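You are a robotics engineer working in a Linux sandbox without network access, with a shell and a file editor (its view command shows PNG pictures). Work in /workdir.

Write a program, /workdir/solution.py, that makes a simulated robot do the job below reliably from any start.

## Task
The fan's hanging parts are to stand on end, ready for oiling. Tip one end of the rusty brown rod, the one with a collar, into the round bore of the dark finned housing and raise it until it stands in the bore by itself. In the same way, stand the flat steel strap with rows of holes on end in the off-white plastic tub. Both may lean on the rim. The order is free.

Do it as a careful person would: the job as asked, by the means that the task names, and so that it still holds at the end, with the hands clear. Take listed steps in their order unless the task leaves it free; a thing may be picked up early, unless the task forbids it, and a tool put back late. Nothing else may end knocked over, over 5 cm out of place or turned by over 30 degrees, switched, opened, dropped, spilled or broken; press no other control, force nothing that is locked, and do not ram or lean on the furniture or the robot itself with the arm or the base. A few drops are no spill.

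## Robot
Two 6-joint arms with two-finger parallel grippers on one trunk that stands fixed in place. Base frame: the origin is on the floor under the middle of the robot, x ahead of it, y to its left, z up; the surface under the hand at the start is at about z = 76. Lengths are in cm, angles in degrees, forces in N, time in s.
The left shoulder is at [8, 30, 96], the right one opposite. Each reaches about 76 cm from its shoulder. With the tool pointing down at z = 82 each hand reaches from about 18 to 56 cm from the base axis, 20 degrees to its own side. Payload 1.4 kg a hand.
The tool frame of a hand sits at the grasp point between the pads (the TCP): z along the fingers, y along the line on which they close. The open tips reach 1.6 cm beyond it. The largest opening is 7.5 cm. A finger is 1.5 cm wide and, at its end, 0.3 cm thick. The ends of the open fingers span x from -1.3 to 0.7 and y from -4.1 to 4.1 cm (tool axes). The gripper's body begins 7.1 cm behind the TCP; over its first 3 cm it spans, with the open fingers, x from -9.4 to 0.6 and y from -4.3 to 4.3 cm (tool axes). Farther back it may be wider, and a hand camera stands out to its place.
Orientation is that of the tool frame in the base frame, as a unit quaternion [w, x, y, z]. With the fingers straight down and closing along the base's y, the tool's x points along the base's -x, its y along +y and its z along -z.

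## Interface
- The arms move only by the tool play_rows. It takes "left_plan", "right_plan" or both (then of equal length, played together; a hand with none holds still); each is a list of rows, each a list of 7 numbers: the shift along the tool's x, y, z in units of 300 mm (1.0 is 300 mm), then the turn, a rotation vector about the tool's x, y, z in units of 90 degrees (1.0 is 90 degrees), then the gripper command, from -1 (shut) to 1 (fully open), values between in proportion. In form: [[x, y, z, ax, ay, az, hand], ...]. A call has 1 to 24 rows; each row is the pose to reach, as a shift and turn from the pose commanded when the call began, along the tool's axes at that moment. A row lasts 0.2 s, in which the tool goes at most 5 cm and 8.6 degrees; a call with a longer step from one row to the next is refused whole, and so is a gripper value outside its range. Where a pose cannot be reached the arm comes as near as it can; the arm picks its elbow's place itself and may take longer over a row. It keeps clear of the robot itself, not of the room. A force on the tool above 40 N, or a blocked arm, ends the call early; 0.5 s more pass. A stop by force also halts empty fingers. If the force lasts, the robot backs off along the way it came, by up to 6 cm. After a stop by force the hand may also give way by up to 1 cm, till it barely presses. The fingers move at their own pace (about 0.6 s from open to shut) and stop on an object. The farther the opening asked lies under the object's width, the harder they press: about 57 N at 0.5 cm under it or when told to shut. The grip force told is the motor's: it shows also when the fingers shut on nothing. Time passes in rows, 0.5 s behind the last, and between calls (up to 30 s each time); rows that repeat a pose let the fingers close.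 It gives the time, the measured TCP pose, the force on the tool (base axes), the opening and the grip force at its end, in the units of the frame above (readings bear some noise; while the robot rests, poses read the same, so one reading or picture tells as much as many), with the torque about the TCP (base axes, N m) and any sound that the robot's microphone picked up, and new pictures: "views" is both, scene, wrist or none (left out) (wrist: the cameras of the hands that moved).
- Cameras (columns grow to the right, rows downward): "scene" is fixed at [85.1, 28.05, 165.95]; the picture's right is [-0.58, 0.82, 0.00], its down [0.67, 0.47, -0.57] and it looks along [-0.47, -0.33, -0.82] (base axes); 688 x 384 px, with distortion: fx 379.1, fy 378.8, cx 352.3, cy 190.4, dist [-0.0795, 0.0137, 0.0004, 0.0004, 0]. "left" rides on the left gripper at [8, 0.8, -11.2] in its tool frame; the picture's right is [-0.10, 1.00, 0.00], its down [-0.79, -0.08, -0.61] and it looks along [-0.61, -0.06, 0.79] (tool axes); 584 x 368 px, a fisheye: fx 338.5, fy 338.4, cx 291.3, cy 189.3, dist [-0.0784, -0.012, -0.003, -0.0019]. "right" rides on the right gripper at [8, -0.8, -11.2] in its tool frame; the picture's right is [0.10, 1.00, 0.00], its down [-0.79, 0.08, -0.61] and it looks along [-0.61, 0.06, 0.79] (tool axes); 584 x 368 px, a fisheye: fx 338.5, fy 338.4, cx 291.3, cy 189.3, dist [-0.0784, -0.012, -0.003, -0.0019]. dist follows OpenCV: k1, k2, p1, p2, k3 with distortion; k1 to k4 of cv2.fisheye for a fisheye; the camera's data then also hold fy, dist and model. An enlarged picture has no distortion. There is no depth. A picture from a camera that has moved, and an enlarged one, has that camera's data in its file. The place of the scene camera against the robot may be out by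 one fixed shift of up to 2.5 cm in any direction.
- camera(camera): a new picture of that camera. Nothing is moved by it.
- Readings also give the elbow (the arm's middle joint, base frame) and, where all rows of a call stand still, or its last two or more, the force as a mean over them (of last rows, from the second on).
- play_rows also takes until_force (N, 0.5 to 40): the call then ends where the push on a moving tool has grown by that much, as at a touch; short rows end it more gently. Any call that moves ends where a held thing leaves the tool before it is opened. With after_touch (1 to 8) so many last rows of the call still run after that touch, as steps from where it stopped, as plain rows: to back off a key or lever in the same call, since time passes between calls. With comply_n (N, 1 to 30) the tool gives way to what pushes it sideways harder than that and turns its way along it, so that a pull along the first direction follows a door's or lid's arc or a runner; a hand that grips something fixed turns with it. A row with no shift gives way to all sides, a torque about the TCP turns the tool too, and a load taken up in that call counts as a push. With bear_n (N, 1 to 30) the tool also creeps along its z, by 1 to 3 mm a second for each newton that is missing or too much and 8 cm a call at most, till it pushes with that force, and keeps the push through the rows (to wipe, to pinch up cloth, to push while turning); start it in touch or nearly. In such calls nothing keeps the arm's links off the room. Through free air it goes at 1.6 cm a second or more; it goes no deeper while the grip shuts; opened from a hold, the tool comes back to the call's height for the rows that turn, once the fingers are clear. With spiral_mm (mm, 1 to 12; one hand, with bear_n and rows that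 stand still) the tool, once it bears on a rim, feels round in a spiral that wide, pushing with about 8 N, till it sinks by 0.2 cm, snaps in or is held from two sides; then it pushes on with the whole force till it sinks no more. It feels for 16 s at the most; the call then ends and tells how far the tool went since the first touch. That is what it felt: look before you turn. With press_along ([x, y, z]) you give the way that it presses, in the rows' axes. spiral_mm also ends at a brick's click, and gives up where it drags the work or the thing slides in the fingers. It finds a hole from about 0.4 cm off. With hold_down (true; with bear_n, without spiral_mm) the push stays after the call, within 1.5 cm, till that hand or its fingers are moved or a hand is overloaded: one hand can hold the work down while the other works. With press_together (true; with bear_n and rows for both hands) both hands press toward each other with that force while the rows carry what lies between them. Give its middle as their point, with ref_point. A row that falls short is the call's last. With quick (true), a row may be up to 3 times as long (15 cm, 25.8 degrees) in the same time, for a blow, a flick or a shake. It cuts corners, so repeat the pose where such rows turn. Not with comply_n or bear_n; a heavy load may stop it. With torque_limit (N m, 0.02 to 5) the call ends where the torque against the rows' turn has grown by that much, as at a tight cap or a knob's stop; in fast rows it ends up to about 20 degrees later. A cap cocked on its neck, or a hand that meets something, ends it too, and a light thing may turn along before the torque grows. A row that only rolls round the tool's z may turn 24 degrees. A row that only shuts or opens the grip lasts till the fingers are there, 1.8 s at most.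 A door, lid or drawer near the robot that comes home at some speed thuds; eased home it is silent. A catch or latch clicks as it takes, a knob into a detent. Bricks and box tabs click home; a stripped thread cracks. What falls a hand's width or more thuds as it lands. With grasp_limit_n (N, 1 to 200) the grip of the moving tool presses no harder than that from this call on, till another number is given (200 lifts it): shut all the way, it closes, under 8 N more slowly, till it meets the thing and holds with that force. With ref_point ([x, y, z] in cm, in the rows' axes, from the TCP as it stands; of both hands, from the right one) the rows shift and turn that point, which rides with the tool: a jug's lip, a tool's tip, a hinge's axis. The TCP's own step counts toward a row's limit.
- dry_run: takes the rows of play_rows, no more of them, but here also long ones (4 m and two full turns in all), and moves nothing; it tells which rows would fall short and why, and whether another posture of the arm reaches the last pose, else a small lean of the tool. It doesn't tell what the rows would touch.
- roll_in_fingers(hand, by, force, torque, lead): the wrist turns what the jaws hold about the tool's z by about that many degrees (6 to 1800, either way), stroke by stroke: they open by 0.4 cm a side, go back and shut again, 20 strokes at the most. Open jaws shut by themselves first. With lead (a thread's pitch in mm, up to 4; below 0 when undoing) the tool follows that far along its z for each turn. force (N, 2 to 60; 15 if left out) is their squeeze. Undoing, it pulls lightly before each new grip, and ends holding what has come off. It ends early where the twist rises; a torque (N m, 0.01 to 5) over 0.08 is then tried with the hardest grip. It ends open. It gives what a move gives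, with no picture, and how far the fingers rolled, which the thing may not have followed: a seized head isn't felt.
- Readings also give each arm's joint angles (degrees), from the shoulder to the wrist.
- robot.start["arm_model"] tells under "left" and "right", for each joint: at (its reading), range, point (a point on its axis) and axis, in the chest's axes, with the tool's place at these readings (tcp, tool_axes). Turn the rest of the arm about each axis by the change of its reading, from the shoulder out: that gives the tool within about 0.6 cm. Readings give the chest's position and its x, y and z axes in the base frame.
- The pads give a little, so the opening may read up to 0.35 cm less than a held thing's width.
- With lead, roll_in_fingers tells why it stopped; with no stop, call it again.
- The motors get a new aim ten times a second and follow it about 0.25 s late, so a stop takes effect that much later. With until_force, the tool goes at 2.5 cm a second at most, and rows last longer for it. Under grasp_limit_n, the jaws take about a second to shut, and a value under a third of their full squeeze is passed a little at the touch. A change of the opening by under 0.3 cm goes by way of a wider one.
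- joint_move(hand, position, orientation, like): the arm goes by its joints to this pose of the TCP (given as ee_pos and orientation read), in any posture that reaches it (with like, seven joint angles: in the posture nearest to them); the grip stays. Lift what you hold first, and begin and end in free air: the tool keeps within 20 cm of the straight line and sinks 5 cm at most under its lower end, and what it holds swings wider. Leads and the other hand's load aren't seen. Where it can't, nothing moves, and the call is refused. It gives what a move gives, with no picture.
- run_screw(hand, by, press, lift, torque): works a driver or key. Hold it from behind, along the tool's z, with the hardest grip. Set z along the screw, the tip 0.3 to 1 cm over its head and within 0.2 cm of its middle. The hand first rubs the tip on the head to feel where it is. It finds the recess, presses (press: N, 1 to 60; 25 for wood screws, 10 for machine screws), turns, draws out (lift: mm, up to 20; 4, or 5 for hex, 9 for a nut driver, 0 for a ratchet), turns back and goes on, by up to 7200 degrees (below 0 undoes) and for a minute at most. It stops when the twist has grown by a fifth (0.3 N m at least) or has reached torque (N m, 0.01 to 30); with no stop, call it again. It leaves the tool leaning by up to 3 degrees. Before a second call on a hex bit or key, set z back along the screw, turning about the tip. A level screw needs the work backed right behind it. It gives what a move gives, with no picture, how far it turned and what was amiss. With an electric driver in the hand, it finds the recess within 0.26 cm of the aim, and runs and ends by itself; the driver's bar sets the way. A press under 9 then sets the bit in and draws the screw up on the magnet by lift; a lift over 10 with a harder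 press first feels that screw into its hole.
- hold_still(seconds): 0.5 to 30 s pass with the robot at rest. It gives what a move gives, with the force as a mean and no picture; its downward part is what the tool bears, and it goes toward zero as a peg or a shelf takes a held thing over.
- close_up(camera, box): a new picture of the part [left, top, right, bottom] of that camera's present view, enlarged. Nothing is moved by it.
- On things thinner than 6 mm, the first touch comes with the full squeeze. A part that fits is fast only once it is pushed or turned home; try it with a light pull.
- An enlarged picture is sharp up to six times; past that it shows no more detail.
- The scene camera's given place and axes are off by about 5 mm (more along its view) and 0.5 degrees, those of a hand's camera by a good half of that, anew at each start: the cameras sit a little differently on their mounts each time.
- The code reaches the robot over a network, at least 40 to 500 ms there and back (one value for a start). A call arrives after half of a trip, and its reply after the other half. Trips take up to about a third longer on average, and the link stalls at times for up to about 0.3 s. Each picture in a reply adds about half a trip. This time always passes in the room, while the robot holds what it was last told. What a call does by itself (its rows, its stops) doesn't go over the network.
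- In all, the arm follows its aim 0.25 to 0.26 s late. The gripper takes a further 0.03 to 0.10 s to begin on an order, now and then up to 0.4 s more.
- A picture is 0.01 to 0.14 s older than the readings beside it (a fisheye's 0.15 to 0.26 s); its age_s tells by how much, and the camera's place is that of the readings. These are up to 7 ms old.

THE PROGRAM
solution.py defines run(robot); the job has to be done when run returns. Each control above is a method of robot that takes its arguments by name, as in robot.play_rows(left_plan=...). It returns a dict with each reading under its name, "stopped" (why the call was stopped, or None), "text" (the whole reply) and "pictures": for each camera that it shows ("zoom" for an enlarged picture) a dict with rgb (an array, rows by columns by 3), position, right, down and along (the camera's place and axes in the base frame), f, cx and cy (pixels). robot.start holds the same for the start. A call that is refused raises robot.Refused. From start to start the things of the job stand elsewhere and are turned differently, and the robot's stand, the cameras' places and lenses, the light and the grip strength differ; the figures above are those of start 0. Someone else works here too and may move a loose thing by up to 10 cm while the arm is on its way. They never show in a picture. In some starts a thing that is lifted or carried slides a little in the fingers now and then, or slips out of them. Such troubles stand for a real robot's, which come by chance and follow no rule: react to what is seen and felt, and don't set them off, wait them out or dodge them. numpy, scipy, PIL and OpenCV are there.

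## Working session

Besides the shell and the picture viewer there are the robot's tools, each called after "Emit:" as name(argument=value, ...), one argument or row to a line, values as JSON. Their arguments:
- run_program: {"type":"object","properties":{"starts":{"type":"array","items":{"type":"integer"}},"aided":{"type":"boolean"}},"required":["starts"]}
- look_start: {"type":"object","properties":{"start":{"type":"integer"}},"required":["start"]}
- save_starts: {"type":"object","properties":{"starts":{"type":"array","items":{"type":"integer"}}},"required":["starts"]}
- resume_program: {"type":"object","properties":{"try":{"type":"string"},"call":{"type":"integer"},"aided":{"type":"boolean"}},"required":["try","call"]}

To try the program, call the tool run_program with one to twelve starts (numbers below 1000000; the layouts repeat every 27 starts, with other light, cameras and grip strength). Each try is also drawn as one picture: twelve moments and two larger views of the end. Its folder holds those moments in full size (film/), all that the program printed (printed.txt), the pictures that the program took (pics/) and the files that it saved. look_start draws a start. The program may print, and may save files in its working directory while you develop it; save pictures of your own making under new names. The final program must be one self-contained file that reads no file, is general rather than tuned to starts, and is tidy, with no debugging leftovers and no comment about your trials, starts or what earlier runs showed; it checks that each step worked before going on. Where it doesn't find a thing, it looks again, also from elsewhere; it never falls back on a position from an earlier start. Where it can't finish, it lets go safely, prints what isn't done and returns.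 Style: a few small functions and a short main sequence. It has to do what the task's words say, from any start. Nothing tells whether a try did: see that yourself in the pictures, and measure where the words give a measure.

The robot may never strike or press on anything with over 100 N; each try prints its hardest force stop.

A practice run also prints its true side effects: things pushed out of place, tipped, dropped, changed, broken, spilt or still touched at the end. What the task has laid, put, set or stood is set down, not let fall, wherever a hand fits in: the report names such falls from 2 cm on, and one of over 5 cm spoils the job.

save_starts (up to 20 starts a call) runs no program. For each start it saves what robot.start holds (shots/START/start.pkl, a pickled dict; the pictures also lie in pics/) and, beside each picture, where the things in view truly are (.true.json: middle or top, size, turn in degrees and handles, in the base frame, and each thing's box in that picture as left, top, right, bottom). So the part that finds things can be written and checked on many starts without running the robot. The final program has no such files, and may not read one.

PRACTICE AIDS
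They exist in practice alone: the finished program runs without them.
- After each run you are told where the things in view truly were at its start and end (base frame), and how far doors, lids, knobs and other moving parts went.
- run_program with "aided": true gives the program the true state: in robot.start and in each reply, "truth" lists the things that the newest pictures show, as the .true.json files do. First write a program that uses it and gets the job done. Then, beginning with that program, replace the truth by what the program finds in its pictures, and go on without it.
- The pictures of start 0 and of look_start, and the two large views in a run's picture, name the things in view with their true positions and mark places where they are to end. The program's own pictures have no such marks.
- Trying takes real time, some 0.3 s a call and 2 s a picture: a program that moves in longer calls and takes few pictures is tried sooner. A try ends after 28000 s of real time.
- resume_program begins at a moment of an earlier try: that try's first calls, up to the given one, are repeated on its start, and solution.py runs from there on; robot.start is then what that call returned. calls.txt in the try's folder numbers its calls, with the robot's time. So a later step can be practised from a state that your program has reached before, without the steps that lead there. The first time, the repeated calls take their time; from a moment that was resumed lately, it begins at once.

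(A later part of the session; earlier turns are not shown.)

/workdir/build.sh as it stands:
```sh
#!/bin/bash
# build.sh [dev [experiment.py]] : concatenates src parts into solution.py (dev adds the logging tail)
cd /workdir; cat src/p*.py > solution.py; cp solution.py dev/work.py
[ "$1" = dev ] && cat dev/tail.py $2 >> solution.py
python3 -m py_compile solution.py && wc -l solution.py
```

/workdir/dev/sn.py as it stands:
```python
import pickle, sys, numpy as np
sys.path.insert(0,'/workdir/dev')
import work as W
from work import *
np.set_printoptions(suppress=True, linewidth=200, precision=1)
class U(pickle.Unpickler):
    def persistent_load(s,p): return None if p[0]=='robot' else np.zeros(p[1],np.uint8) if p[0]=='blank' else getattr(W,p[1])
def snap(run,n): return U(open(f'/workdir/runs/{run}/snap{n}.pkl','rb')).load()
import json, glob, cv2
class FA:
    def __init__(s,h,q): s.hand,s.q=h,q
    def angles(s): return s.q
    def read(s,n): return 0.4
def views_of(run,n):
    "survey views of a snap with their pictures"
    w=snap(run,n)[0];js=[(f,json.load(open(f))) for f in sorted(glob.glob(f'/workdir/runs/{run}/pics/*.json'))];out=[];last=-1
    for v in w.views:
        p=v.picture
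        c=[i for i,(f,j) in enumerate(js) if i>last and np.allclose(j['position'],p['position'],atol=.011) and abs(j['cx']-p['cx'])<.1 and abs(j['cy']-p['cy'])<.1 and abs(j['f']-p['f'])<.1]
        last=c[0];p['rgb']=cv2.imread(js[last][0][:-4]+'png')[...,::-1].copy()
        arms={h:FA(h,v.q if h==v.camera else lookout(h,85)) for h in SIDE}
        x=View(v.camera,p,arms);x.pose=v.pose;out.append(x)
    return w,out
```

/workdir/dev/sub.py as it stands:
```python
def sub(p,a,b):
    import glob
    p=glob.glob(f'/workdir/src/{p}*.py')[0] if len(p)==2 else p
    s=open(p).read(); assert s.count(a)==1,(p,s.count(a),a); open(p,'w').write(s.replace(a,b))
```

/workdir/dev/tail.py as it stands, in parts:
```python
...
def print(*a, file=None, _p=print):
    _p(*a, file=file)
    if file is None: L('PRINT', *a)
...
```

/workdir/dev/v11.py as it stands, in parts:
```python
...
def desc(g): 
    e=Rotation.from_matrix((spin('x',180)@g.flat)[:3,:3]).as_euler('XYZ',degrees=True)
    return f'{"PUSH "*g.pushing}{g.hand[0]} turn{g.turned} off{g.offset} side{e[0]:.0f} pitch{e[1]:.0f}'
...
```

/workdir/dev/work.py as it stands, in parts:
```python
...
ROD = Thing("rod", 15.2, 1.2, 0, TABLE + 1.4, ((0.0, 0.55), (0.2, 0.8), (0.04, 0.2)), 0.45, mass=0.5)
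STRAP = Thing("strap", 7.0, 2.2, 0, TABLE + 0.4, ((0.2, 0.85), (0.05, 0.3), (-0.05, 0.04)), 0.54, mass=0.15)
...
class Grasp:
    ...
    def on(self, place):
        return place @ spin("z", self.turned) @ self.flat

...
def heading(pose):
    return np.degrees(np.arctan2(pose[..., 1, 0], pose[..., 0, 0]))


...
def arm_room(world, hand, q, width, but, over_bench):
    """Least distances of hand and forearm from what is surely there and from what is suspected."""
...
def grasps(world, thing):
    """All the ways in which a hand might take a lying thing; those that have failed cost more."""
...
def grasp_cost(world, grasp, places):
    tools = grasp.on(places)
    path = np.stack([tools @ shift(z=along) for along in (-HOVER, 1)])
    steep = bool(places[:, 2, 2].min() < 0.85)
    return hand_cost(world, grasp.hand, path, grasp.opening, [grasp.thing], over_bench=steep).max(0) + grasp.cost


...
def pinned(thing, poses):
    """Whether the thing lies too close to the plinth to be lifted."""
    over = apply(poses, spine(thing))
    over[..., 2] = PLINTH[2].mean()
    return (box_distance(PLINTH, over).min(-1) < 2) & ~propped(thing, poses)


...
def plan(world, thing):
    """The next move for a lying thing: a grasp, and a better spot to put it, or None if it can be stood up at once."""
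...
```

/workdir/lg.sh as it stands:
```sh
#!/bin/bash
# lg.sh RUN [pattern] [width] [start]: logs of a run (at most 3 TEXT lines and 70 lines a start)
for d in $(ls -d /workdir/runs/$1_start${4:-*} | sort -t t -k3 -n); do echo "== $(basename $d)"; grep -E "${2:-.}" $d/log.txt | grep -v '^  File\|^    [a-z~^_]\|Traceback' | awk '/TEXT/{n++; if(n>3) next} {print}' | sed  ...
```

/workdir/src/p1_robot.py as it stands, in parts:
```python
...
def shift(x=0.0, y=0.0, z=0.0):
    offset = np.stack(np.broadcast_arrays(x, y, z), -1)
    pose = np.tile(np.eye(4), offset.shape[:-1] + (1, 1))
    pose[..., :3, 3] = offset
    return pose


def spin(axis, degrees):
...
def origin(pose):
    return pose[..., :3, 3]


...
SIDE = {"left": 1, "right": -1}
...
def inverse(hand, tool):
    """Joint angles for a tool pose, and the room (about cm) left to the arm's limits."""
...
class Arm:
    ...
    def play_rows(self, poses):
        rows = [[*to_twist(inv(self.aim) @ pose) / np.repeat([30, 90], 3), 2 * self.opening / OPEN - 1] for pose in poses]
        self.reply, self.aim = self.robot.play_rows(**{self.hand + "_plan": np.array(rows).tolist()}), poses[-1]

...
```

```bash
cd /workdir; awk '$1>=30 && $1<=132' runs/048_start108/log.txt | sed -E 's/^ *([0-9]+) +[0-9]+s +/\1 /; s/  +/ /g; s/\[ /[/g' | cut -c1-220; echo; awk '$1>=113 && $1<=137' runs/048_start126/log.txt | sed -E 's/^ *([0-9]+) +[0-9]+s +/\1 /; s/  +/ /g; s/\[ /[/g' | cut -c1-220; echo;  awk '$1>=215 && $1<=243' runs/048_start126/log.txt | sed -E 's/^ *([0-9]+) +[0-9]+s +/\1 /; s/  +/ /g; s/\[ /[/g' | cut -c1-220; echo; awk '$1>=136 && $1<=165' runs/048_start123/log.txt | sed -E 's/^ *([0-9]+) +[0-9]+s +/\1 /; s/  +/ /g; s/\[ /[/g' | cut -c1-220
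```

```text
35 find tub 0.84
35 find strap 0.75
35 find housing 0.77
35 find rod 0.66
35 pooled standing rod 0.12
35 fallen rod 0.23 [17.8 -5.9 75.5] hd 93 tilt 17
35 SURVEY (54s) rss 432 errors {'left': array([-0.6, -0.2, 0.5, 0.2, 0.3, -1.6]), 'right': array([-0.4, -0.3, 1.8, -0.3, 0.5, -4.3])}
35 tub [50.2 -31.3 84.7] hd 0 tilt -0 
35 strap [40.3 17.9 76.4] hd -67 tilt -0 
35 housing [76.5 1.4 89.5] hd 0 tilt -0 
35 rod [19.3 -5.6 77.4] hd 81 tilt -0 
35 PLAN strap take 0.8 l turn0 off4.7 side-0 pitch22 STAND (3s)
38 look strap 0.74 moved 0.3 [40.4 17.8 76.4] hd -66 tilt -0 matches 254 
41 look strap 0.74 moved 0.1 [40.5 17.8 76.4] hd -66 tilt -0 matches 299 
50 trace 3.2/0.4/4 2.7/0.4/3 2.1/0.2/2 1.7/0.3/5 1.7/0.8/11 1.7/1.2/16 1.6/1.6/21
50 sink -> -0.3 l w 6.94 g 0 F [-8.1 8.2 18. ] lag [-0. 0.7 1.6] 
52 grip l w 4.34 g 57 F [-1.2 3.4 7.1] lag [0.4 -0. 1.1]
54 swung strap -0.3
54 lifted l w 4.34 g 58 F [0.9 1.4 -3.9] lag [-0.7 0.2 -1. ] q4 0.0/0.5 | load [40.1 17.6 82.8] hd -66 tilt 1 
58 look tub 0.84 moved 0.1 [50.2 -31.3 84.7] hd 0 tilt -0 
59 swung strap -0.6
59 HOVER face126 lean0 tilt24/10 cost 1.0 l w 4.34 g 57 F [-2.9 5.2 -1.3] lag [-0.1 0.5 -2.2] q4 3.2/2.1
60 before sink l w 4.34 g 57 F [-1. 1.1 -0.2] lag [0.1 0.4 -2. ] q4 2.7/2.1 | load [48.7 -29.1 96.4] hd -54 tilt 65 
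74 trace 12.8/-1.0/5 12.8/-0.6/2 12.7/-0.1/1 12.7/0.4/5 12.6/0.8/8 12.6/1.3/3 12.6/1.8/2
74 sink -> 0.7 l w 4.34 g 57 F [0.6 -0.3 1.4] lag [0.1 -0.4 1.8] q4 -0.8/1.9 | load [47.8 -28.1 84. ] hd -55 tilt 79 
77 released l w 6.82 g 0 F [3.8 -3.7 -3.4] lag [0. -0.1 -0.9] 
78 STANDING strap scene 0.59 
78 PLAN rod take 2.9 l turn0 off-6 side35 pitch-10 SLIDE -> [26. -11. 77.4] hd 108 tilt -0 (6s)
81 look rod 0.79 moved 1.6 [19.1 -6.7 77.4] hd 77 tilt -0 matches 50 
85 look rod 0.76 moved 0.5 [18.9 -6.7 77.4] hd 78 tilt -0 matches 66 
91 trace 3.9/0.3/3 3.1/0.2/4 3.1/0.6/8 3.0/1.0/8 3.0/1.3/8 3.0/1.7/9
91 sink -> 1.5 l w 5.43 g 0 F [3.7 3. 8.1] lag [1.5 0.7 1.7] 
93 PRINT the left hand does not hold the rod
95 TEXT heard: thud
96 released l w 5.06 g 0 F [-6.6 6. -0.1] lag [-0.2 -0.2 0.3] 
129 find housing 0.77
129 find rod 0.01
129 pooled standing rod 0.15
129 fallen rod 0.13 [84.8 -36.4 80.3] hd -32 tilt 20
129 SURVEY (56s) rss 486 errors {'left': array([-0.6, 0. , 0.2, 0.2, 0.1, -1.7]), 'right': array([-0.4, -0.2, 1.6, -0.2, 0.5, -4.4])}
129 tub [50.2 -31.3 84.7] hd 0 tilt -0 
129 housing [76.5 1.3 89.5] hd 0 tilt -0 
130 STANDING rod scene 0.19 

113 nudged 2.6/0.4/2 1.6/-0.5/6 2.5/-0.5/9 2.6/-0.4/6 2.6/-0.2/6 2.6/-0.2/6 2.5/-0.2/5 2.5/-0.2/6 10.0/-0.6/5 [22. 21.2 77.4] hd 104 tilt -0 
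113 PLAN rod take 0.6 l turn0 off1 side18 pitch0 SLIDE -> [25. 23.8 77.4] hd 102 tilt -0 (7s)
116 look rod 0.88 moved 1.7 [21.4 20.1 77.4] hd 106 tilt -0 matches 72 
120 look rod 0.86 moved 0.6 [21.3 19.7 77.4] hd 105 tilt -0 matches 0 
130 trace 3.6/0.1/3 3.0/0.0/3 2.6/0.2/3 2.6/0.6/8 2.5/1.0/12 2.5/1.4/17 2.5/1.8/21
130 sink -> 0.7 l w 5.36 g 0 F [2.5 -1.5 20.7] lag [1.4 -0.1 1.8] 
132 STOPPED play_rows stopped in row 1 (left hand): the force on the tool passed its limit a [(2.93, 0.1), (0.47, 0.0)] []
133 PRINT stopped in row 1 (left hand): the force on the tool passed its limit at 40 N (the readings are from after the stop); the commanded pose is now the measured one
136 released

215 STANDING strap scene 0.64 
215 PLAN rod take 2.7 l turn0 off-1.5 side18 pitch0 SLIDE -> [24.6 23.6 77.4] hd 104 tilt -0 (11s)
219 look rod 0.89 moved 0.9 [21.8 20.2 77.4] hd 105 tilt -0 matches 35 
223 look rod 0.85 moved 1.4 [21.1 21.2 77.4] hd 104 tilt -0 matches 0 
233 trace 3.5/0.2/2 3.0/0.3/4 2.6/0.4/4 2.5/0.8/8 2.5/1.2/14 2.4/1.6/20 2.4/2.0/23
233 sink -> 0.8 l w 5.39 g 0 F [2.3 1.2 23.2] lag [1.5 0.7 2. ] 
235 grip l w 2.30 g 54 F [0.8 0.6 7. ] lag [-0.1 0.3 0.8]
242 released l w 5.37 g 0 F [-2.1 -0.7 -3.7] lag [-0.4 -0.2 -0.1] 
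242 slid 2.5/0.8/8 2.5/1.2/14 2.4/1.6/20 2.4/2.0/23 2.2/0.4/6 2.2/0.1/4 2.3/-0.2/5 2.4/-0.4/4 9.9/-0.1/4 [24.6 23.6 77.4] hd 104 tilt -0 
242 PLAN rod take 0.0 l turn0 off3 side-0 pitch12 STAND (6s)

136 swung rod -2.9
136 lifted l w 2.36 g 58 F [5. -3.9 -7.5] lag [0.1 -0.1 -2.2] q4 -2.8/-1.4 | load [39.8 8.4 82.4] hd 132 tilt -1 
140 look housing 0.76 moved 0.2 [51.1 56.8 89.5] hd 0 tilt -0 
141 swung rod -1.0
141 HOVER face-170 lean270 tilt9/9 cost 0.8 l w 2.36 g 58 F [1.3 0. -3.2] lag [0.2 0. -4.1] q4 6.2/5.4
142 STOPPED play_rows stopped in row 2 (left hand): the arm was blocked; the commanded pose [(2.36, 57.3), (0.55, 0.1)] []
143 PRINT stopped in row 2 (left hand): the arm was blocked; the commanded pose is now the measured one
145 swung rod -1.9
145 lifted l w 2.36 g 58 F [-1.6 -1.5 -10. ] lag [0.6 0.5 -5.6] q4 4.0/5.1 | load [50.5 58.9 113.8] hd -107 tilt 76 
148 before sink l w 2.36 g 57 F [-7.7 5.3 -4.3] lag [0.3 -0.4 -0.6] q4 -2.5/-1.3 | load [40.3 7.9 85.5] hd 128 tilt 1 
160 trace 2.2/-0.6/3 1.9/-0.5/4 1.8/-0.0/10 1.7/0.4/3 1.7/0.8/3 1.6/1.3/4 1.6/1.7/6
160 sink -> -0.0 l w 2.36 g 58 F [-0.4 -0.7 5.8] lag [-0. 0.2 1.7] q4 2.9/-1.3 | load [40.2 8.1 77.4] hd 128 tilt -0 
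163 released l w 5.34 g 0 F [1. -0.5 -1.9] lag [-0.2 0.2 -0.9] 
```

View /workdir/runs/048_start108/film.png

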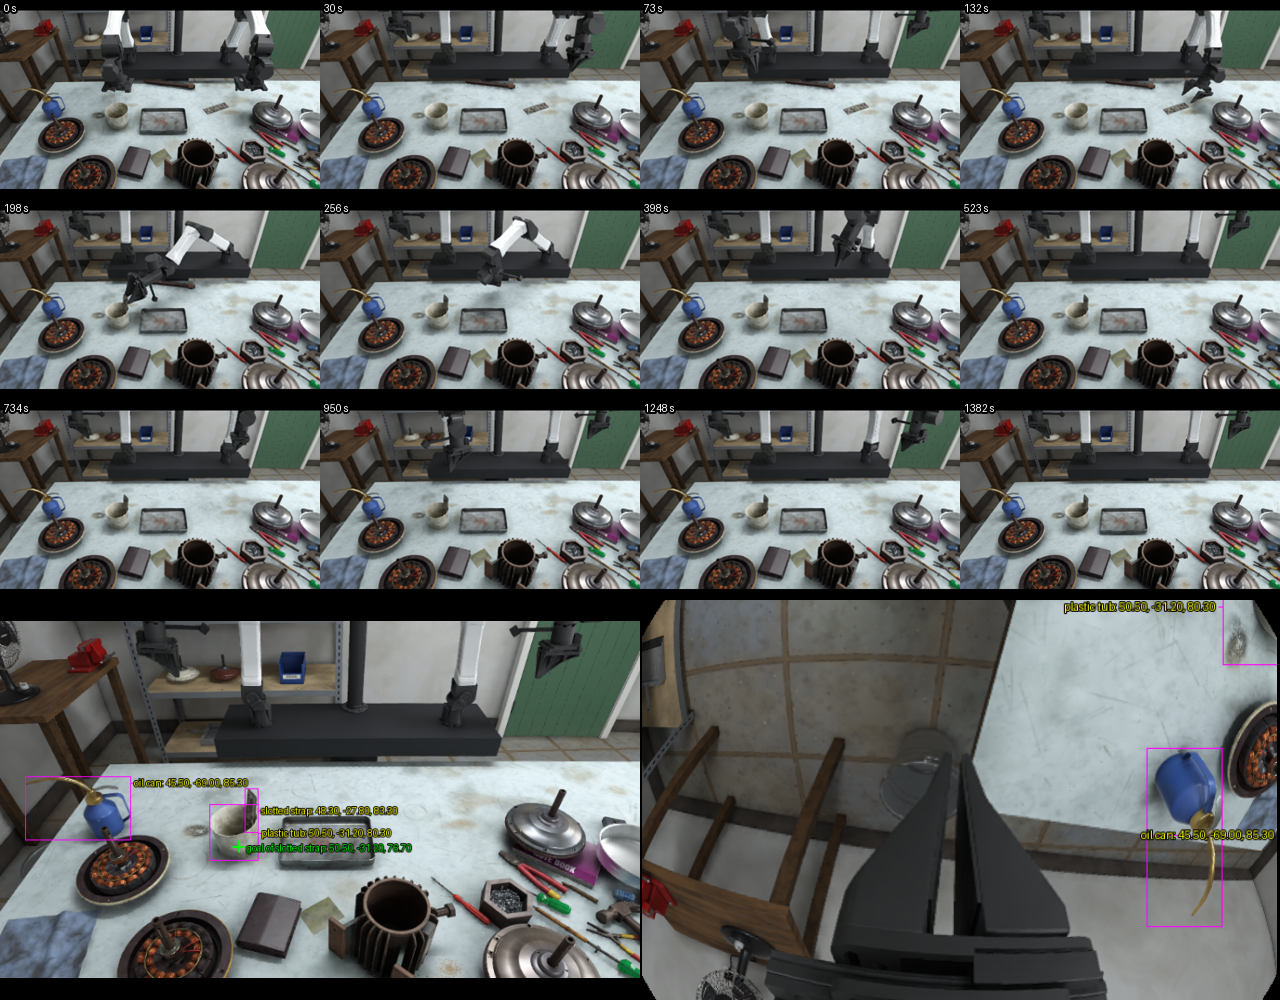

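```bash
cd /workdir/dev; cat > v33.py <<'E'
from sn import *
from v11 import desc
import sys
w=snap(sys.argv[1],int(sys.argv[2]))[0];th=ROD
w.places.pop(STRAP,None)
now=w.places[th]
if len(sys.argv)>3: now=w.places[th]=shift(float(sys.argv[3]),float(sys.argv[4]),th.z)@spin('z',float(sys.argv[5]))
o=[]
for g in grasps(w,th):
    c=grasp_cost(w,g,now[None])[0]
    T=np.array([g.on(now)@shift(z=z) for z in (-8,0,1)]);q,sp=inverse(g.hand,T)
    if c<250:o.append((c,g.cost,desc(g),arm_room(w,g.hand,q,g.opening,[th],False)[0],sp))
for x in sorted(o,key=lambda x:x[0]-x[1])[:26]: print('%.1f %.1f'%x[:2],*x[2:])
E
OMP_NUM_THREADS=1 python3 v33.py 048_start108 35
```

```text
10.9 8.1 r turn180 off7 side-35 pitch-10 [4.86 1.1  1.  ] [ 5.25  9.8  10.36]
10.1 7.3 l turn0 off-6 side35 pitch-10 [5.32 0.96 0.98] [1.73 6.38 6.94]
10.9 8.0 r turn180 off7 side-35 pitch0 [5.23 1.19 1.16] [1.69 6.31 6.86]
10.7 7.6 l turn0 off-6 side35 pitch-22 [5.3 0.9 0.9] [ 4.67  9.49 10.09]
9.7 6.5 r turn180 off5 side-35 pitch0 [4.92 0.96 0.84] [2.33 6.91 7.46]
11.9 8.4 r turn180 off7 side-35 pitch-22 [4.25 1.   0.79] [ 9.32 11.86 11.87]
10.3 6.6 r turn180 off5 side-35 pitch-10 [4.55 0.87 0.69] [ 5.52 10.17 10.73]
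15.4 11.6 l turn0 off-10 side35 pitch-10 [5.94 1.51 1.53] [2.2  6.84 7.41]
16.4 11.9 r turn180 off10 side-35 pitch-22 [4.72 1.37 1.26] [ 9.34 11.89 11.9 ]
16.8 11.9 l turn0 off-10 side35 pitch-22 [5.92 1.48 1.33] [4.42 9.32 9.93]
13.6 7.9 l turn0 off-10 side18 pitch-22 [3.61 1.07 0.73] [ 9.68 11.79 11.8 ]
17.6 11.6 r turn180 off10 side-35 pitch-10 [5.33 1.48 1.47] [4.67 9.13 9.66]
15.5 7.5 r turn180 off10 side-18 pitch0 [3.21 0.93 0.74] [4.72 8.7  9.16]
22.5 12.0 l turn180 off10 side-35 pitch24 [5.88 1.49 1.31] [3.25 1.01 0.69]
```

```bash
cd /workdir/dev; python3 - <<'E'
from sub import sub
sub('p5','''    if thing is ROD:
        ways = itertools.product(SIDE, (0, 180), (-10, -6, -1.5, 1, 3, 5, 7, 10), (-22, -10, 0, 12, 24), (-35, -18, 0, 18, 35))
    else:''','''    now = world.places[thing]
    lever = 6 if pinned(thing, now) else 3.5
    if thing is ROD:
        # Leaning farther, one finger would meet the bench before the other is past the rod's middle.
        sides = (-18, 0, 18) + ((-35, 35) if now[2, 2] < 0.85 else ())
        ways = itertools.product(SIDE, (0, 180), (-10, -6, -1.5, 1, 3, 5, 7, 10), (-22, -10, 0, 12, 24), sides)
    else:''')
sub('p5','''((offset + (-1.4 if turned else 1.4)) / 3.5) ** 2''','''((offset + (-1.4 if turned else 1.4)) / lever) ** 2''')
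sub('p5','''    asides = np.linspace(-0.8, 0.8, 5)
''','''    asides = np.linspace(-1, 1, 5) * (0.4 if grasp.aslant else 0.8)
''')
E
cd ..; ./build.sh dev; cd dev; cat > v34.py <<'E'
from sn import *
from v11 import desc
import sys
w=snap(sys.argv[1],int(sys.argv[2]))[0];th=ROD
w.places.pop(STRAP,None)
for spec in sys.argv[3:]:
    x,y,h=map(float,spec.split(','))
    w.places[th]=shift(x,y,th.z)@spin('z',h)
    for k in range(4):
        try: g,nx=plan(w,th)
        except Trouble as e: print(spec,e);break
        now=w.places[th];T=np.array([g.on(now)@shift(z=z) for z in (-8,0,1)]);q,sp=inverse(g.hand,T)
        print(spec,desc(g),arm_room(w,g.hand,q,g.opening,[th],False)[0],'STAND' if nx is None else (origin(nx)[:2],round(heading(nx))))
        if nx is None: break
        w.places[th]=nx
E
(OMP_NUM_THREADS=1 python3 v34.py 048_start108 35 19.3,-5.6,81 19.7,-5.8,77 18.9,-6.7,78 > /tmp/a.txt & OMP_NUM_THREADS=1 python3 v34.py 048_start108 35 18.8,-5.6,82 19,0,90 17,-5,75 > /tmp/b.txt; wait); cat /tmp/a.txt /tmp/b.txt
```

```text
1497 solution.py
19.3,-5.6,81 l turn0 off-10 side18 pitch-22 [3.66 1.11 0.77] (array([ 25.69, -13.39]), 105)
19.3,-5.6,81 r turn0 off1 side-0 pitch12 [5.64 3.96 3.91] STAND
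19.7,-5.8,77 r turn180 off7 side-18 pitch0 [3.61 1.36 1.15] (array([ 24.57, -55.86]), 65)
19.7,-5.8,77 r turn0 off1 side-0 pitch12 [11.6  10.19  9.93] STAND
18.9,-6.7,78 l turn0 off-10 side18 pitch-22 [3.89 1.13 0.77] (array([ 25.16, -21.8 ]), 104)
18.9,-6.7,78 r turn0 off1 side-0 pitch12 [5.07 3.38 3.33] STAND
18.8,-5.6,82 PUSH r turn180 off18.2 side-20 pitch-0 [6.72 4.73 4.21] (array([ 21.65, -13.59]), 67)
18.8,-5.6,82 r turn180 off5 side-0 pitch12 [3.7  2.   1.91] (array([ 27.44, -16.74]), 83)
18.8,-5.6,82 r turn0 off3 side-0 pitch12 [4.84 3.38 3.41] STAND
19,0,90 PUSH r turn0 off18.2 side20 pitch0 [4.49 2.75 2.55] (array([22.93,  7.52]), 105)
19,0,90 l turn0 off5 side-0 pitch12 [3.96 2.25 2.2 ] (array([25.23,  7.01]), 105)
19,0,90 l turn0 off3 side-0 pitch12 [5.76 4.08 4.02] STAND
17,-5,75 PUSH r turn180 off18.2 side-20 pitch-0 [6.96 5.01 4.28] (array([ 18.85, -13.28]), 60)
17,-5,75 r turn180 off7 side-0 pitch24 [3.87 2.04 1.83] (array([ 25.64, -18.6 ]), 87)
17,-5,75 r turn0 off1 side-0 pitch12 [4.14 2.71 2.72] STAND
```

```bash
cd /workdir; rm -rf dev/src_v8; cp -r src dev/src_v8; ./build.sh dev
```

```text
1497 solution.py
```

Emit:
run_program(
  starts=[108,135,110,120,125,134],
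)

```text
start 108: the program ran to its end; ended at 459 s after 215 calls; force stops 0; side effects: none; picture: runs/049_start108/film.png
truly, at the start (base frame, cm): short rusty down-rod middle [19.7, -5.8, 77.5], turned -103.0 degrees; slotted strap middle [40.5, 18.0, 76.2], turned 23.0 degrees; plastic tub middle [50.7, -31.4, 80.3], turned -108.0 degrees; grey fan top cover middle [50.8, 42.2, 83.3], turned 130.0 degrees; grey fan stator middle [50.8, 42.2, 85.3], turned 130.0 degrees; grey fan bottom cover middle [50.8, 42.2, 79.4], turned 130.0 degrees; notebook middle [54.0, 45.9, 76.8], turned 50.0 degrees; combination pliers middle [60.1, 36.4, 76.7], turned -144.0 degrees; parts tray middle [50.0, -10.0, 77.2], turned 90.0 degrees; combination pliers handle middle [62.0, 35.7, 76.7], turned to 0.0 degrees (shut 0.0, open 32.0); hexagonal pot middle [69.3, 26.5, 78.0], turned 96.0 degrees; short screwdriver middle [67.4, 35.2, 77.0], turned -128.0 degrees; pin punch middle [66.0, 45.0, 76.4], turned -137.0 degrees; rewound fan stator middle [60.0, -55.0, 83.7], turned 160.0 degrees; thin screwdriver middle [67.1, 17.6, 76.6], turned -143.0 degrees; rewound fan bottom cover middle [60.0, -55.0, 77.8], turned 160.0 degrees
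truly, at the end (base frame, cm): short rusty down-rod middle [73.9, -1.2, 91.2], turned -139.0 degrees; slotted strap middle [48.4, -27.8, 83.2], turned -146.0 degrees; plastic tub middle [50.7, -31.1, 80.3], turned -106.0 degrees; oil can middle [45.5, -69.0, 85.3], turned 110.0 degrees
truly, parts that move: combination pliers handle turns from 0 (shut) to 32 (open) degrees: 0 at the start, 0 to 0 on the way, 0 at the end; tare key slides from 0 (shut) to 2 (open) mm: -0 at the start, -0 to -0 on the way, -0 at the end
no way is seen to take the rod to the housing
Done: the strap in the tub.
Done: the rod in the housing.

start 135: the program ran to its end; ended at 379 s after 204 calls; force stops 0; side effects: none; picture: runs/049_start135/film.png
truly, at the start (base frame, cm): short rusty down-rod middle [19.7, -5.8, 77.5], turned -103.0 degrees; slotted strap middle [40.5, 18.0, 76.2], turned 23.0 degrees; plastic tub middle [50.7, -31.4, 80.3], turned -108.0 degrees; grey fan top cover middle [50.8, 42.2, 83.3], turned 130.0 degrees; grey fan stator middle [50.8, 42.2, 85.3], turned 130.0 degrees; grey fan bottom cover middle [50.8, 42.2, 79.4], turned 130.0 degrees; notebook middle [54.0, 45.9, 76.8], turned 50.0 degrees; combination pliers middle [60.1, 36.4, 76.7], turned -144.0 degrees; parts tray middle [50.0, -10.0, 77.2], turned 90.0 degrees; combination pliers handle middle [62.0, 35.7, 76.7], turned to 0.0 degrees (shut 0.0, open 32.0); hexagonal pot middle [69.3, 26.5, 78.0], turned 96.0 degrees; short screwdriver middle [67.4, 35.2, 77.0], turned -128.0 degrees; pin punch middle [66.0, 45.0, 76.4], turned -137.0 degrees; rewound fan stator middle [60.0, -55.0, 83.7], turned 160.0 degrees; thin screwdriver middle [67.1, 17.6, 76.6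], turned -143.0 degrees; rewound fan bottom cover middle [60.0, -55.0, 77.8], turned 160.0 degrees
truly, at the end (base frame, cm): short rusty down-rod middle [73.3, 3.0, 89.9], turned 148.0 degrees; slotted strap middle [48.7, -27.7, 83.2], turned -150.0 degrees; plastic tub middle [50.7, -31.1, 80.3], turned -108.0 degrees; oil can middle [45.5, -69.0, 85.3], turned 110.0 degrees
truly, parts that move: combination pliers handle turns from 0 (shut) to 32 (open) degrees: 0 at the start, 0 to 0 on the way, 0 at the end; tare key slides from 0 (shut) to 2 (open) mm: -0 at the start, -0 to -0 on the way, -0 at the end
Done: the strap in the tub.
Done: the rod in the housing.

start 110: the program ran to its end; ended at 283 s after 175 calls; force stops 0; side effects: none; picture: runs/049_start110/film.png
truly, at the start (base frame, cm): short rusty down-rod middle [22.9, -7.8, 77.5], turned -129.0 degrees; bore of the finned housing top [77.0, 1.5, 75.9], turned 90.0 degrees; slotted strap middle [52.0, 17.7, 76.2], turned -42.0 degrees; plastic tub middle [52.6, -31.5, 80.3], turned 109.0 degrees; grey fan top cover middle [50.8, 42.2, 83.3], turned 130.0 degrees; grey fan stator middle [50.8, 42.2, 85.3], turned 130.0 degrees; grey fan bottom cover middle [50.8, 42.2, 79.4], turned 130.0 degrees; notebook middle [54.0, 45.9, 76.8], turned 50.0 degrees; parts tray middle [50.0, -10.0, 77.2], turned 90.0 degrees; combination pliers middle [60.1, 36.4, 76.7], turned -144.0 degrees; combination pliers handle middle [62.0, 35.7, 76.7], turned to 0.0 degrees (shut 0.0, open 32.0); hexagonal pot middle [69.3, 26.5, 78.0], turned 96.0 degrees; short screwdriver middle [67.4, 35.2, 77.0], turned -128.0 degrees; rewound fan stator middle [60.0, -55.0, 83.7], turned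 160.0 degrees; pin punch middle [66.0, 45.0, 76.4], turned -137.0 degrees; rewound fan bottom cover middle [60.0, -55.0, 77.8], turned 160.0 degrees
truly, at the end (base frame, cm): short rusty down-rod middle [73.2, 3.3, 91.1], turned 165.0 degrees; bore of the finned housing top [77.0, 1.5, 75.9], turned 90.0 degrees; slotted strap middle [49.7, -27.9, 83.3], turned 47.0 degrees; plastic tub middle [52.5, -30.9, 80.3], turned 110.0 degrees; oil can middle [45.5, -69.0, 85.3], turned 110.0 degrees
truly, parts that move: combination pliers handle turns from 0 (shut) to 32 (open) degrees: 0 at the start, 0 to 0 on the way, 0 at the end; tare key slides from 0 (shut) to 2 (open) mm: -0 at the start, -0 to -0 on the way, -0 at the end
Done: the strap in the tub.
Done: the rod in the housing.

start 120: the program ran to its end; ended at 356 s after 230 calls; force stops 1, the hardest at 40 N; side effects: none; picture: runs/049_start120/film.png
truly, at the start (base frame, cm): short rusty down-rod middle [21.9, -1.7, 77.5], turned -90.0 degrees; bore of the finned housing top [77.0, 11.5, 75.9], turned 90.0 degrees; slotted strap middle [50.8, 27.2, 76.2], turned -169.0 degrees; plastic tub middle [48.0, -21.4, 80.3], turned 125.0 degrees; grey fan top cover middle [50.8, 52.2, 83.3], turned 130.0 degrees; grey fan stator middle [50.8, 52.2, 85.3], turned 130.0 degrees; grey fan bottom cover middle [50.8, 52.2, 79.4], turned 130.0 degrees; rewound fan stator middle [60.0, -45.0, 83.7], turned 160.0 degrees; rewound fan bottom cover middle [60.0, -45.0, 77.8], turned 160.0 degrees; oil can middle [45.5, -59.0, 85.3], turned 110.0 degrees; combination pliers handle middle [62.0, 45.7, 76.7], turned to 0.0 degrees (shut 0.0, open 32.0); combination pliers middle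 [60.1, 46.4, 76.7], turned -144.0 degrees; notebook middle [54.0, 55.9, 76.8], turned 50.0 degrees; thin screwdriver middle [67.1, 27.6, 76.6], turned -143.0 degrees; hexagonal pot middle [69.3, 36.5, 78.0], turned 96.0 degrees; parts tray middle [50.0, 0.0, 77.2], turned 90.0 degrees
truly, at the end (base frame, cm): short rusty down-rod middle [72.8, 12.8, 91.2], turned 159.0 degrees; slotted strap middle [51.1, -24.1, 83.3], turned -131.0 degrees; plastic tub middle [48.1, -21.5, 80.3], turned 125.0 degrees; oil can middle [45.5, -59.0, 85.3], turned 110.0 degrees
truly, parts that move: combination pliers handle turns from 0 (shut) to 32 (open) degrees: 0 at the start, 0 to 0 on the way, 0 at the end
stopped in row 2 (left hand): the force on the tool passed its limit at 40 N (the readings are from after the stop); the commanded pose is now the measured one
Done: the strap in the tub.
Done: the rod in the housing.

start 125: the program ran to its end; ended at 348 s after 188 calls; force stops 0; side effects: none; picture: runs/049_start125/film.png
truly, at the start (base frame, cm): short rusty down-rod middle [25.3, -3.9, 77.5], turned -125.0 degrees; bore of the finned housing top [77.0, 11.5, 75.9], turned 90.0 degrees; slotted strap middle [44.1, 20.5, 76.2], turned -79.0 degrees; plastic tub middle [52.1, -21.5, 80.3], turned -74.0 degrees; grey fan top cover middle [50.8, 52.2, 83.3], turned 130.0 degrees; grey fan stator middle [50.8, 52.2, 85.3], turned 130.0 degrees; grey fan bottom cover middle [50.8, 52.2, 79.4], turned 130.0 degrees; rewound fan stator middle [60.0, -45.0, 83.7], turned 160.0 degrees; rewound fan bottom cover middle [60.0, -45.0, 77.8], turned 160.0 degrees; oil can middle [45.5, -59.0, 85.3], turned 110.0 degrees; combination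 pliers handle middle [62.0, 45.7, 76.7], turned to 0.0 degrees (shut 0.0, open 32.0); combination pliers middle [60.1, 46.4, 76.7], turned -144.0 degrees; notebook middle [54.0, 55.9, 76.8], turned 50.0 degrees; thin screwdriver middle [67.1, 27.6, 76.6], turned -143.0 degrees; hexagonal pot middle [69.3, 36.5, 78.0], turned 96.0 degrees; parts tray middle [50.0, 0.0, 77.2], turned 90.0 degrees
truly, at the end (base frame, cm): short rusty down-rod middle [73.3, 13.2, 91.2], turned 159.0 degrees; bore of the finned housing top [77.0, 11.5, 75.9], turned 90.0 degrees; slotted strap middle [55.6, -23.5, 83.3], turned -120.0 degrees; plastic tub middle [52.1, -21.5, 80.3], turned -74.0 degrees; oil can middle [45.5, -59.0, 85.3], turned 110.0 degrees
truly, parts that move: combination pliers handle turns from 0 (shut) to 32 (open) degrees: 0 at the start, 0 to 0 on the way, 0 at the end; tare key slides from 0 (shut) to 2 (open) mm: -0 at the start, -0 to -0 on the way, -0 at the end
Done: the strap in the tub.
Done: the rod in the housing.

start 134: the program ran to its end; ended at 327 s after 173 calls; force stops 0; side effects: none; picture: runs/049_start134/film.png
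truly, at the start (base frame, cm): short rusty down-rod middle [25.4, -13.3, 77.5], turned 53.0 degrees; slotted strap middle [41.6, -16.3, 76.2], turned 131.0 degrees; plastic tub middle [15.3, -62.4, 80.3], turned 57.0 degrees; parts tray middle [28.3, -42.4, 77.2], turned 45.0 degrees; thin screwdriver middle [59.9, -35.0, 76.6], turned 172.0 degrees; finned motor housing middle [57.0, -54.9, 82.7], turned 45.0 degrees; hexagonal pot middle [67.7, -30.3, 78.0], turned 51.0 degrees; slot insulating paper middle [41.6, -57.4, 76.0]; combination pliers handle middle [69.1, -18.5, 76.7], turned to 0.0 degrees (shut 0.0, open 32.0); combination pliers middle [68.2, -16.8, 76.7], turned 171.0 degrees; grey fan top cover middle [65.8, -6.1, 83.3], turned 85.0 degrees; grey fan stator middle [65.8, -6.1, 85.3], turned 85.0 degrees; grey fan bottom cover middle [65.8, -6.1, 79.4], turned 85.0 degrees; short screwdriver middle [72.5, -22.8, 77.0], turned -173.0 degrees; leather wallet middle [36.4, -66.5, 77.4], turned 31.0 degrees; notebook middle [70.6, -5.7, 76.8], turned 5.0 degrees
truly, at the end (base frame, cm): short rusty down-rod middle [59.1, -51.2, 91.2], turned 29.0 degrees; slotted strap middle [19.7, -64.9, 83.3], turned 57.0 degrees; plastic tub middle [16.3, -62.6, 80.3], turned 53.0 degrees; parts tray middle [28.3, -42.4, 77.2], turned 45.0 degrees; rewound fan stator middle [3.5, -81.3, 83.7], turned 115.0 degrees; rewound fan bottom cover middle [3.5, -81.3, 77.8], turned 115.0 degrees; leather wallet middle [36.4, -66.5, 77.4], turned 31.0 degrees; oil can middle [-16.6, -81.0, 85.3], turned 65.0 degrees; slot insulating paper middle [41.6, -57.4, 76.0]
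truly, parts that move: combination pliers handle turns from 0 (shut) to 32 (open) degrees: 0 at the start, 0 to 0 on the way, 0 at the end; tare key slides from 0 (shut) to 2 (open) mm: -0 at the start, -0 to -0 on the way, -0 at the end
Done: the strap in the tub.
Done: the rod in the housing.
```

```bash
cd /workdir; ./lg.sh 049 'PLAN rod|PRINT [a-z]|STOPPED|Error|slid|nudged|TEXT|    rod ' 170; cat > win.sh <<'E'
#!/bin/bash
# win.sh RUN_startN FROM TO
awk -v a=$2 -v b=$3 '$1>=a && $1<=b' /workdir/runs/$1/log.txt | sed -E 's/^ *([0-9]+) +[0-9]+s +/\1 /; s/  +/ /g; s/\[ /[/g' | cut -c1-200
E
chmod +x win.sh
```

```text
== 049_start108
35 rod [16.6 -6. 74.8] hd 74 tilt -7 
79 PRINT no way is seen to take the rod to the housing
111 rod [19. -5.7 77.4] hd 79 tilt -0 
111 PLAN rod take 28.8 r turn180 off10 side-18 pitch0 SLIDE -> [22. -49.5 77.4] hd 90 tilt -0 (2s)
158 slid 2.2/-0.3/5 2.1/-0.3/2 2.2/-0.3/5 2.2/-0.2/4 2.2/-0.2/4 2.2/-0.1/4 2.1/-0.2/3 2.2/-0.2/5 9.5/-0.2/3 [22. -49.5 77.4] hd 90 tilt -0 
158 PLAN rod take 0.0 r turn0 off1 side-0 pitch12 STAND (1s)
== 049_start110
36 rod [22.6 -9.2 77.4] hd 49 tilt -0 
81 PLAN rod take 0.1 l turn180 off1 side-0 pitch12 SLIDE -> [31.4 -4.5 77.4] hd 54 tilt -0 (4s)
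109 slid 1.7/1.6/9 1.6/2.1/12 1.7/1.7/11 1.7/1.3/5 1.6/0.8/5 1.6/0.3/3 1.6/-0.1/6 1.6/-0.6/3 8.7/-0.7/3 [31.4 -4.5 77.4] hd 54 tilt -0 
109 PLAN rod take 0.0 l turn0 off1 side-0 pitch12 STAND (1s)
== 049_start120
36 rod [21.3 -1.9 77.4] hd 90 tilt -0 
82 PLAN rod take 2.0 l turn0 off-1.5 side18 pitch0 RELAY -> [26.4 6. 77.4] hd 86 tilt -0 (3s)
118 PLAN rod take 0.0 l turn0 off1 side-0 pitch12 STAND (1s)
137 STOPPED play_rows stopped in row 2 (left hand): the force on the tool passed its limit a [(2.23, 58.6), (0.44, 0.1)] []
138 PRINT stopped in row 2 (left hand): the force on the tool passed its limit at 40 N (the readings are from after the stop)
174 rod [25.5 5.8 77.4] hd 86 tilt -0 
174 PLAN rod take 0.6 l turn0 off1 side-0 pitch12 STAND (1s)
== 049_start125
36 rod [24.4 -4.2 77.4] hd 55 tilt -0 
85 PLAN rod take 0.0 l turn180 off1 side-0 pitch12 SLIDE -> [30.6 0.6 77.4] hd 62 tilt -0 (5s)
118 slid 1.8/1.4/11 1.8/1.8/12 1.8/1.4/9 1.8/1.0/6 1.7/0.6/4 1.8/0.2/2 1.8/-0.2/4 1.8/-0.5/5 9.1/-0.6/3 [30.6 0.6 77.4] hd 62 tilt -0 
118 PLAN rod take 0.0 l turn0 off1 side-0 pitch12 STAND (1s)
== 049_start134
34 rod [25.7 -13.2 77.4] hd -128 tilt -0 
85 PLAN rod take 0.0 r turn0 off-1.5 side-0 pitch12 SLIDE -> [28.6 -13.4 77.4] hd -119 tilt -0 (5s)
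114 slid 1.8/0.7/6 1.7/1.1/9 1.7/1.6/12 1.6/2.0/17 1.7/1.1/10 1.8/0.9/8 1.8/0.6/6 1.8/0.2/5 9.1/-0.4/2 [28.6 -13.4 77.4] hd -119 tilt -0 
114 PLAN rod take 0.0 r turn0 off3 side-0 pitch12 STAND (1s)
== 049_start135
37 rod [19.1 -5.8 77.4] hd 78 tilt -0 
89 PLAN rod take 2.7 r turn180 off10 side-18 pitch0 SLIDE -> [25.1 -7.8 77.4] hd 94 tilt -0 (2s)
119 slid 2.0/1.7/6 1.9/1.2/7 2.0/0.9/4 2.0/0.5/7 2.0/0.2/7 2.0/-0.1/7 2.0/-0.3/6 2.2/-0.4/5 9.2/-0.7/2 [25.1 -7.8 77.4] hd 94 tilt -0 
119 PLAN rod take 0.2 l turn0 off3 side-0 pitch0 STAND (1s)
```

```bash
cd /workdir; ./win.sh 049_start108 35 35 | head -8; ./win.sh 049_start108 111 135; echo; ./win.sh 049_start120 118 142; grep -h "find rod\|fallen rod" runs/04[3-9]*/log.txt | grep -B1 fallen | sed -E 's/^ *([0-9]+) +[0-9]+s +//' | grep -v '^--' | paste - - | cut -c1-100 | sort | uniq | head -40; nproc
```

```text
35 find tub 0.84
35 find strap 0.75
35 find housing 0.78
35 find rod 0.66
35 pooled standing rod 0.12
35 fallen rod 0.28 [16.6 -6. 74.8] hd -106 tilt 7
35 SURVEY (23s) rss 435 errors {'left': array([-0.7, -0.2, 0.5, 0.2, 0.3, -1.6]), 'right': array([-0.3, -0.4, 1.9, -0.3, 0.5, -4.3])}
35 tub [50.2 -31.3 84.7] hd 0 tilt -0 
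111 find housing 0.77
111 find rod 0.67
111 pooled standing rod 0.16
111 fallen rod 0.16 [58.3 87.8 83.7] hd 58 tilt 28
111 SURVEY (21s) rss 471 errors {'left': array([-0.6, -0. , 0.3, 0.2, 0.1, -1.8]), 'right': array([-0.3, -0.2, 1.7, -0.2, 0.5, -4.4])}
111 tub [50.2 -31.3 84.7] hd 0 tilt -0 
111 housing [76.5 1.3 89.5] hd 0 tilt -0 
111 rod [19. -5.7 77.4] hd 79 tilt -0 
111 PLAN rod take 28.8 r turn180 off10 side-18 pitch0 SLIDE -> [22. -49.5 77.4] hd 90 tilt -0 (2s)
116 look rod 0.71 moved 0.9 [19.9 -5.8 77.4] hd 79 tilt -0 matches 195 
120 look rod 0.68 moved 0.4 [19.9 -5.4 77.4] hd 79 tilt -0 matches 245 
129 trace 3.6/0.5/9 3.1/0.6/3 2.6/0.5/2 2.2/0.6/9 2.1/1.0/6 2.1/1.5/8 2.1/1.9/9
129 sink -> 0.3 r w 5.42 g 0 F [-0.2 -4.3 8.1] lag [0.9 0.3 1.9] 
131 grip r w 2.97 g 57 F [3.5 1.2 6.5] lag [0.7 0.3 1.6]

118 released l w 5.40 g 0 F [-3.3 2.4 -1. ] lag [-0.4 -0. -0.6] 
118 PLAN rod take 0.0 l turn0 off1 side-0 pitch12 STAND (1s)
122 look rod 0.87 moved 0.6 [26. 5.8 77.4] hd 87 tilt -0 matches 195 
125 look rod 0.85 moved 0.1 [26. 5.9 77.4] hd 87 tilt -0 matches 149 
135 trace 3.0/0.4/2 2.5/0.3/7 2.1/0.4/2 1.8/0.6/3 1.8/1.1/9 1.8/1.5/11 1.7/2.0/11
135 sink -> -0.1 l w 5.36 g 0 F [-1.6 -0.1 10.9] lag [0.4 -1.1 2. ] 
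137 STOPPED play_rows stopped in row 2 (left hand): the force on the tool passed its limit a [(2.23, 58.6), (0.44, 0.1)] []
138 PRINT stopped in row 2 (left hand): the force on the tool passed its limit at 40 N (the readings are from after the stop); the commanded pose is now the measured one
141 released
find rod -0.00	fallen rod 0.16 [ 80.4 -42.5  80.1] hd -23 tilt 29
find rod -0.00	fallen rod 0.21 [85.5  1.5 86.1] hd -1 tilt 19
find rod 0.00	fallen rod 0.17 [ 82.8 -38.7  80.1] hd -22 tilt 17
find rod 0.00	fallen rod 0.18 [ 83.3 -34.9  77.4] hd -32 tilt 19
find rod 0.00	fallen rod 0.21 [89.2  1.2 84.6] hd -1 tilt 20
find rod 0.00	fallen rod 0.25 [87.   1.3 85.2] hd 7 tilt 20
find rod 0.01	fallen rod 0.13 [ 84.8 -36.4  80.3] hd -32 tilt 20
find rod 0.61	fallen rod 0.27 [ 16.7 -19.1  77.6] hd 152 tilt 0
find rod 0.64	fallen rod 0.33 [19.9 15.4 75.7] hd -137 tilt 7
find rod 0.66	fallen rod 0.23 [17.8 -5.9 75.5] hd 93 tilt 17
find rod 0.66	fallen rod 0.28 [16.6 -6.  74.8] hd -106 tilt 7
find rod 0.67	fallen rod 0.16 [58.3 87.8 83.7] hd 58 tilt 28
find rod 0.68	fallen rod 0.44 [ 20.4 -13.3  77.4] hd -168 tilt 2
find rod 0.70	fallen rod 0.45 [ 20.4 -13.3  77.5] hd -168 tilt 2
2
```

```bash
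cd /workdir; cp solution.py /tmp/keep.py; cat > solution.py <<'E'
def run(robot):
    r = robot.play_rows(left_plan=[[0,0,0,0,0,0,-1]]*7)
    print(r['stopped'], r['left_contact_force'], r['left_gripper_width'], r['t'] - robot.start['t'])
E
sed -n 134,138p runs/049_start120/calls.txt
```

```text
134 207.1 s play_rows
135 208.1 s play_rows
136 208.9 s play_rows
137 209.9 s play_rows
138 210.7 s joint_move
```

Emit:
resume_program(
  try="049_start120",
  call=136,
)

```text
start 120: the program ran to its end; ended at 210 s after 1 calls; force stops 1, the hardest at 40 N; side effects: down rod is still touched; picture: runs/050_start120/film.png
truly, at the start (base frame, cm): short rusty down-rod middle [21.9, -1.7, 77.5], turned -90.0 degrees; bore of the finned housing top [77.0, 11.5, 75.9], turned 90.0 degrees; slotted strap middle [50.8, 27.2, 76.2], turned -169.0 degrees; plastic tub middle [48.0, -21.4, 80.3], turned 125.0 degrees; grey fan top cover middle [50.8, 52.2, 83.3], turned 130.0 degrees; grey fan stator middle [50.8, 52.2, 85.3], turned 130.0 degrees; grey fan bottom cover middle [50.8, 52.2, 79.4], turned 130.0 degrees; rewound fan stator middle [60.0, -45.0, 83.7], turned 160.0 degrees; rewound fan bottom cover middle [60.0, -45.0, 77.8], turned 160.0 degrees; oil can middle [45.5, -59.0, 85.3], turned 110.0 degrees; combination pliers handle middle [62.0, 45.7, 76.7], turned to 0.0 degrees (shut 0.0, open 32.0); combination pliers middle [60.1, 46.4, 76.7], turned -144.0 degrees; notebook middle [54.0, 55.9, 76.8], turned 50.0 degrees; thin screwdriver middle [67.1, 27.6, 76.6], turned -143.0 degrees; hexagonal pot middle [69.3, 36.5, 78.0], turned 96.0 degrees; parts tray middle [50.0, 0.0, 77.2], turned 90.0 degrees
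truly, at the end (base frame, cm): short rusty down-rod middle [26.3, 5.9, 77.3], turned -93.0 degrees; slotted strap middle [51.1, -24.1, 83.3], turned -131.0 degrees; plastic tub middle [48.1, -21.5, 80.3], turned 125.0 degrees; parts tray middle [50.0, 0.0, 77.2], turned 90.0 degrees; oil can middle [45.5, -59.0, 85.3], turned 110.0 degrees; slot insulating paper middle [70.0, -1.2, 76.0]
truly, parts that move: combination pliers handle turns from 0 (shut) to 32 (open) degrees: 0 at the start, 0 to 0 on the way, 0 at the end
stopped in row 2 (left hand): the force on the tool passed its limit at 40 N (the readings are from after the stop); the commanded pose is now the measured one [0.2, -0.9, 1.1] 2.18 1.0
```

```bash
cd /workdir; cat > solution.py <<'E'
import numpy as np
def run(robot):
    print(robot.start['left_contact_force'])
    r = robot.play_rows(left_plan=[[0,0,0,0,0,0,2*w/7.5-1] for w in [*np.linspace(5.4,0,10)[1:],0,0,0]])
    print(r['stopped'], r['left_contact_force'], r['left_gripper_width'], r['left_grasp_force'], r['t'] - robot.start['t'])
E
```

```text
(no output)
```

Emit:
resume_program(
  try="049_start120",
  call=136,
)

```text
start 120: the program ran to its end; ended at 212 s after 1 calls; force stops 0; side effects: down rod is still touched; picture: runs/051_start120/film.png
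truly, at the start (base frame, cm): short rusty down-rod middle [21.9, -1.7, 77.5], turned -90.0 degrees; bore of the finned housing top [77.0, 11.5, 75.9], turned 90.0 degrees; slotted strap middle [50.8, 27.2, 76.2], turned -169.0 degrees; plastic tub middle [48.0, -21.4, 80.3], turned 125.0 degrees; grey fan top cover middle [50.8, 52.2, 83.3], turned 130.0 degrees; grey fan stator middle [50.8, 52.2, 85.3], turned 130.0 degrees; grey fan bottom cover middle [50.8, 52.2, 79.4], turned 130.0 degrees; rewound fan stator middle [60.0, -45.0, 83.7], turned 160.0 degrees; rewound fan bottom cover middle [60.0, -45.0, 77.8], turned 160.0 degrees; oil can middle [45.5, -59.0, 85.3], turned 110.0 degrees; combination pliers handle middle [62.0, 45.7, 76.7], turned to 0.0 degrees (shut 0.0, open 32.0); combination pliers middle [60.1, 46.4, 76.7], turned -144.0 degrees; notebook middle [54.0, 55.9, 76.8], turned 50.0 degrees; thin screwdriver middle [67.1, 27.6, 76.6], turned -143.0 degrees; hexagonal pot middle [69.3, 36.5, 78.0], turned 96.0 degrees; parts tray middle [50.0, 0.0, 77.2], turned 90.0 degrees
truly, at the end (base frame, cm): short rusty down-rod middle [26.2, 5.9, 77.3], turned -93.0 degrees; slotted strap middle [51.1, -24.1, 83.3], turned -131.0 degrees; plastic tub middle [48.1, -21.5, 80.3], turned 125.0 degrees; parts tray middle [50.0, 0.0, 77.2], turned 90.0 degrees; oil can middle [45.5, -59.0, 85.3], turned 110.0 degrees; slot insulating paper middle [70.0, -1.2, 76.0]
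truly, parts that move: combination pliers handle turns from 0 (shut) to 32 (open) degrees: 0 at the start, 0 to 0 on the way, 0 at the end
[-0.4, -2.2, 10.8]
None [-1.0, -4.1, 11.3] 2.24 58.4 3.1999999999999886
```

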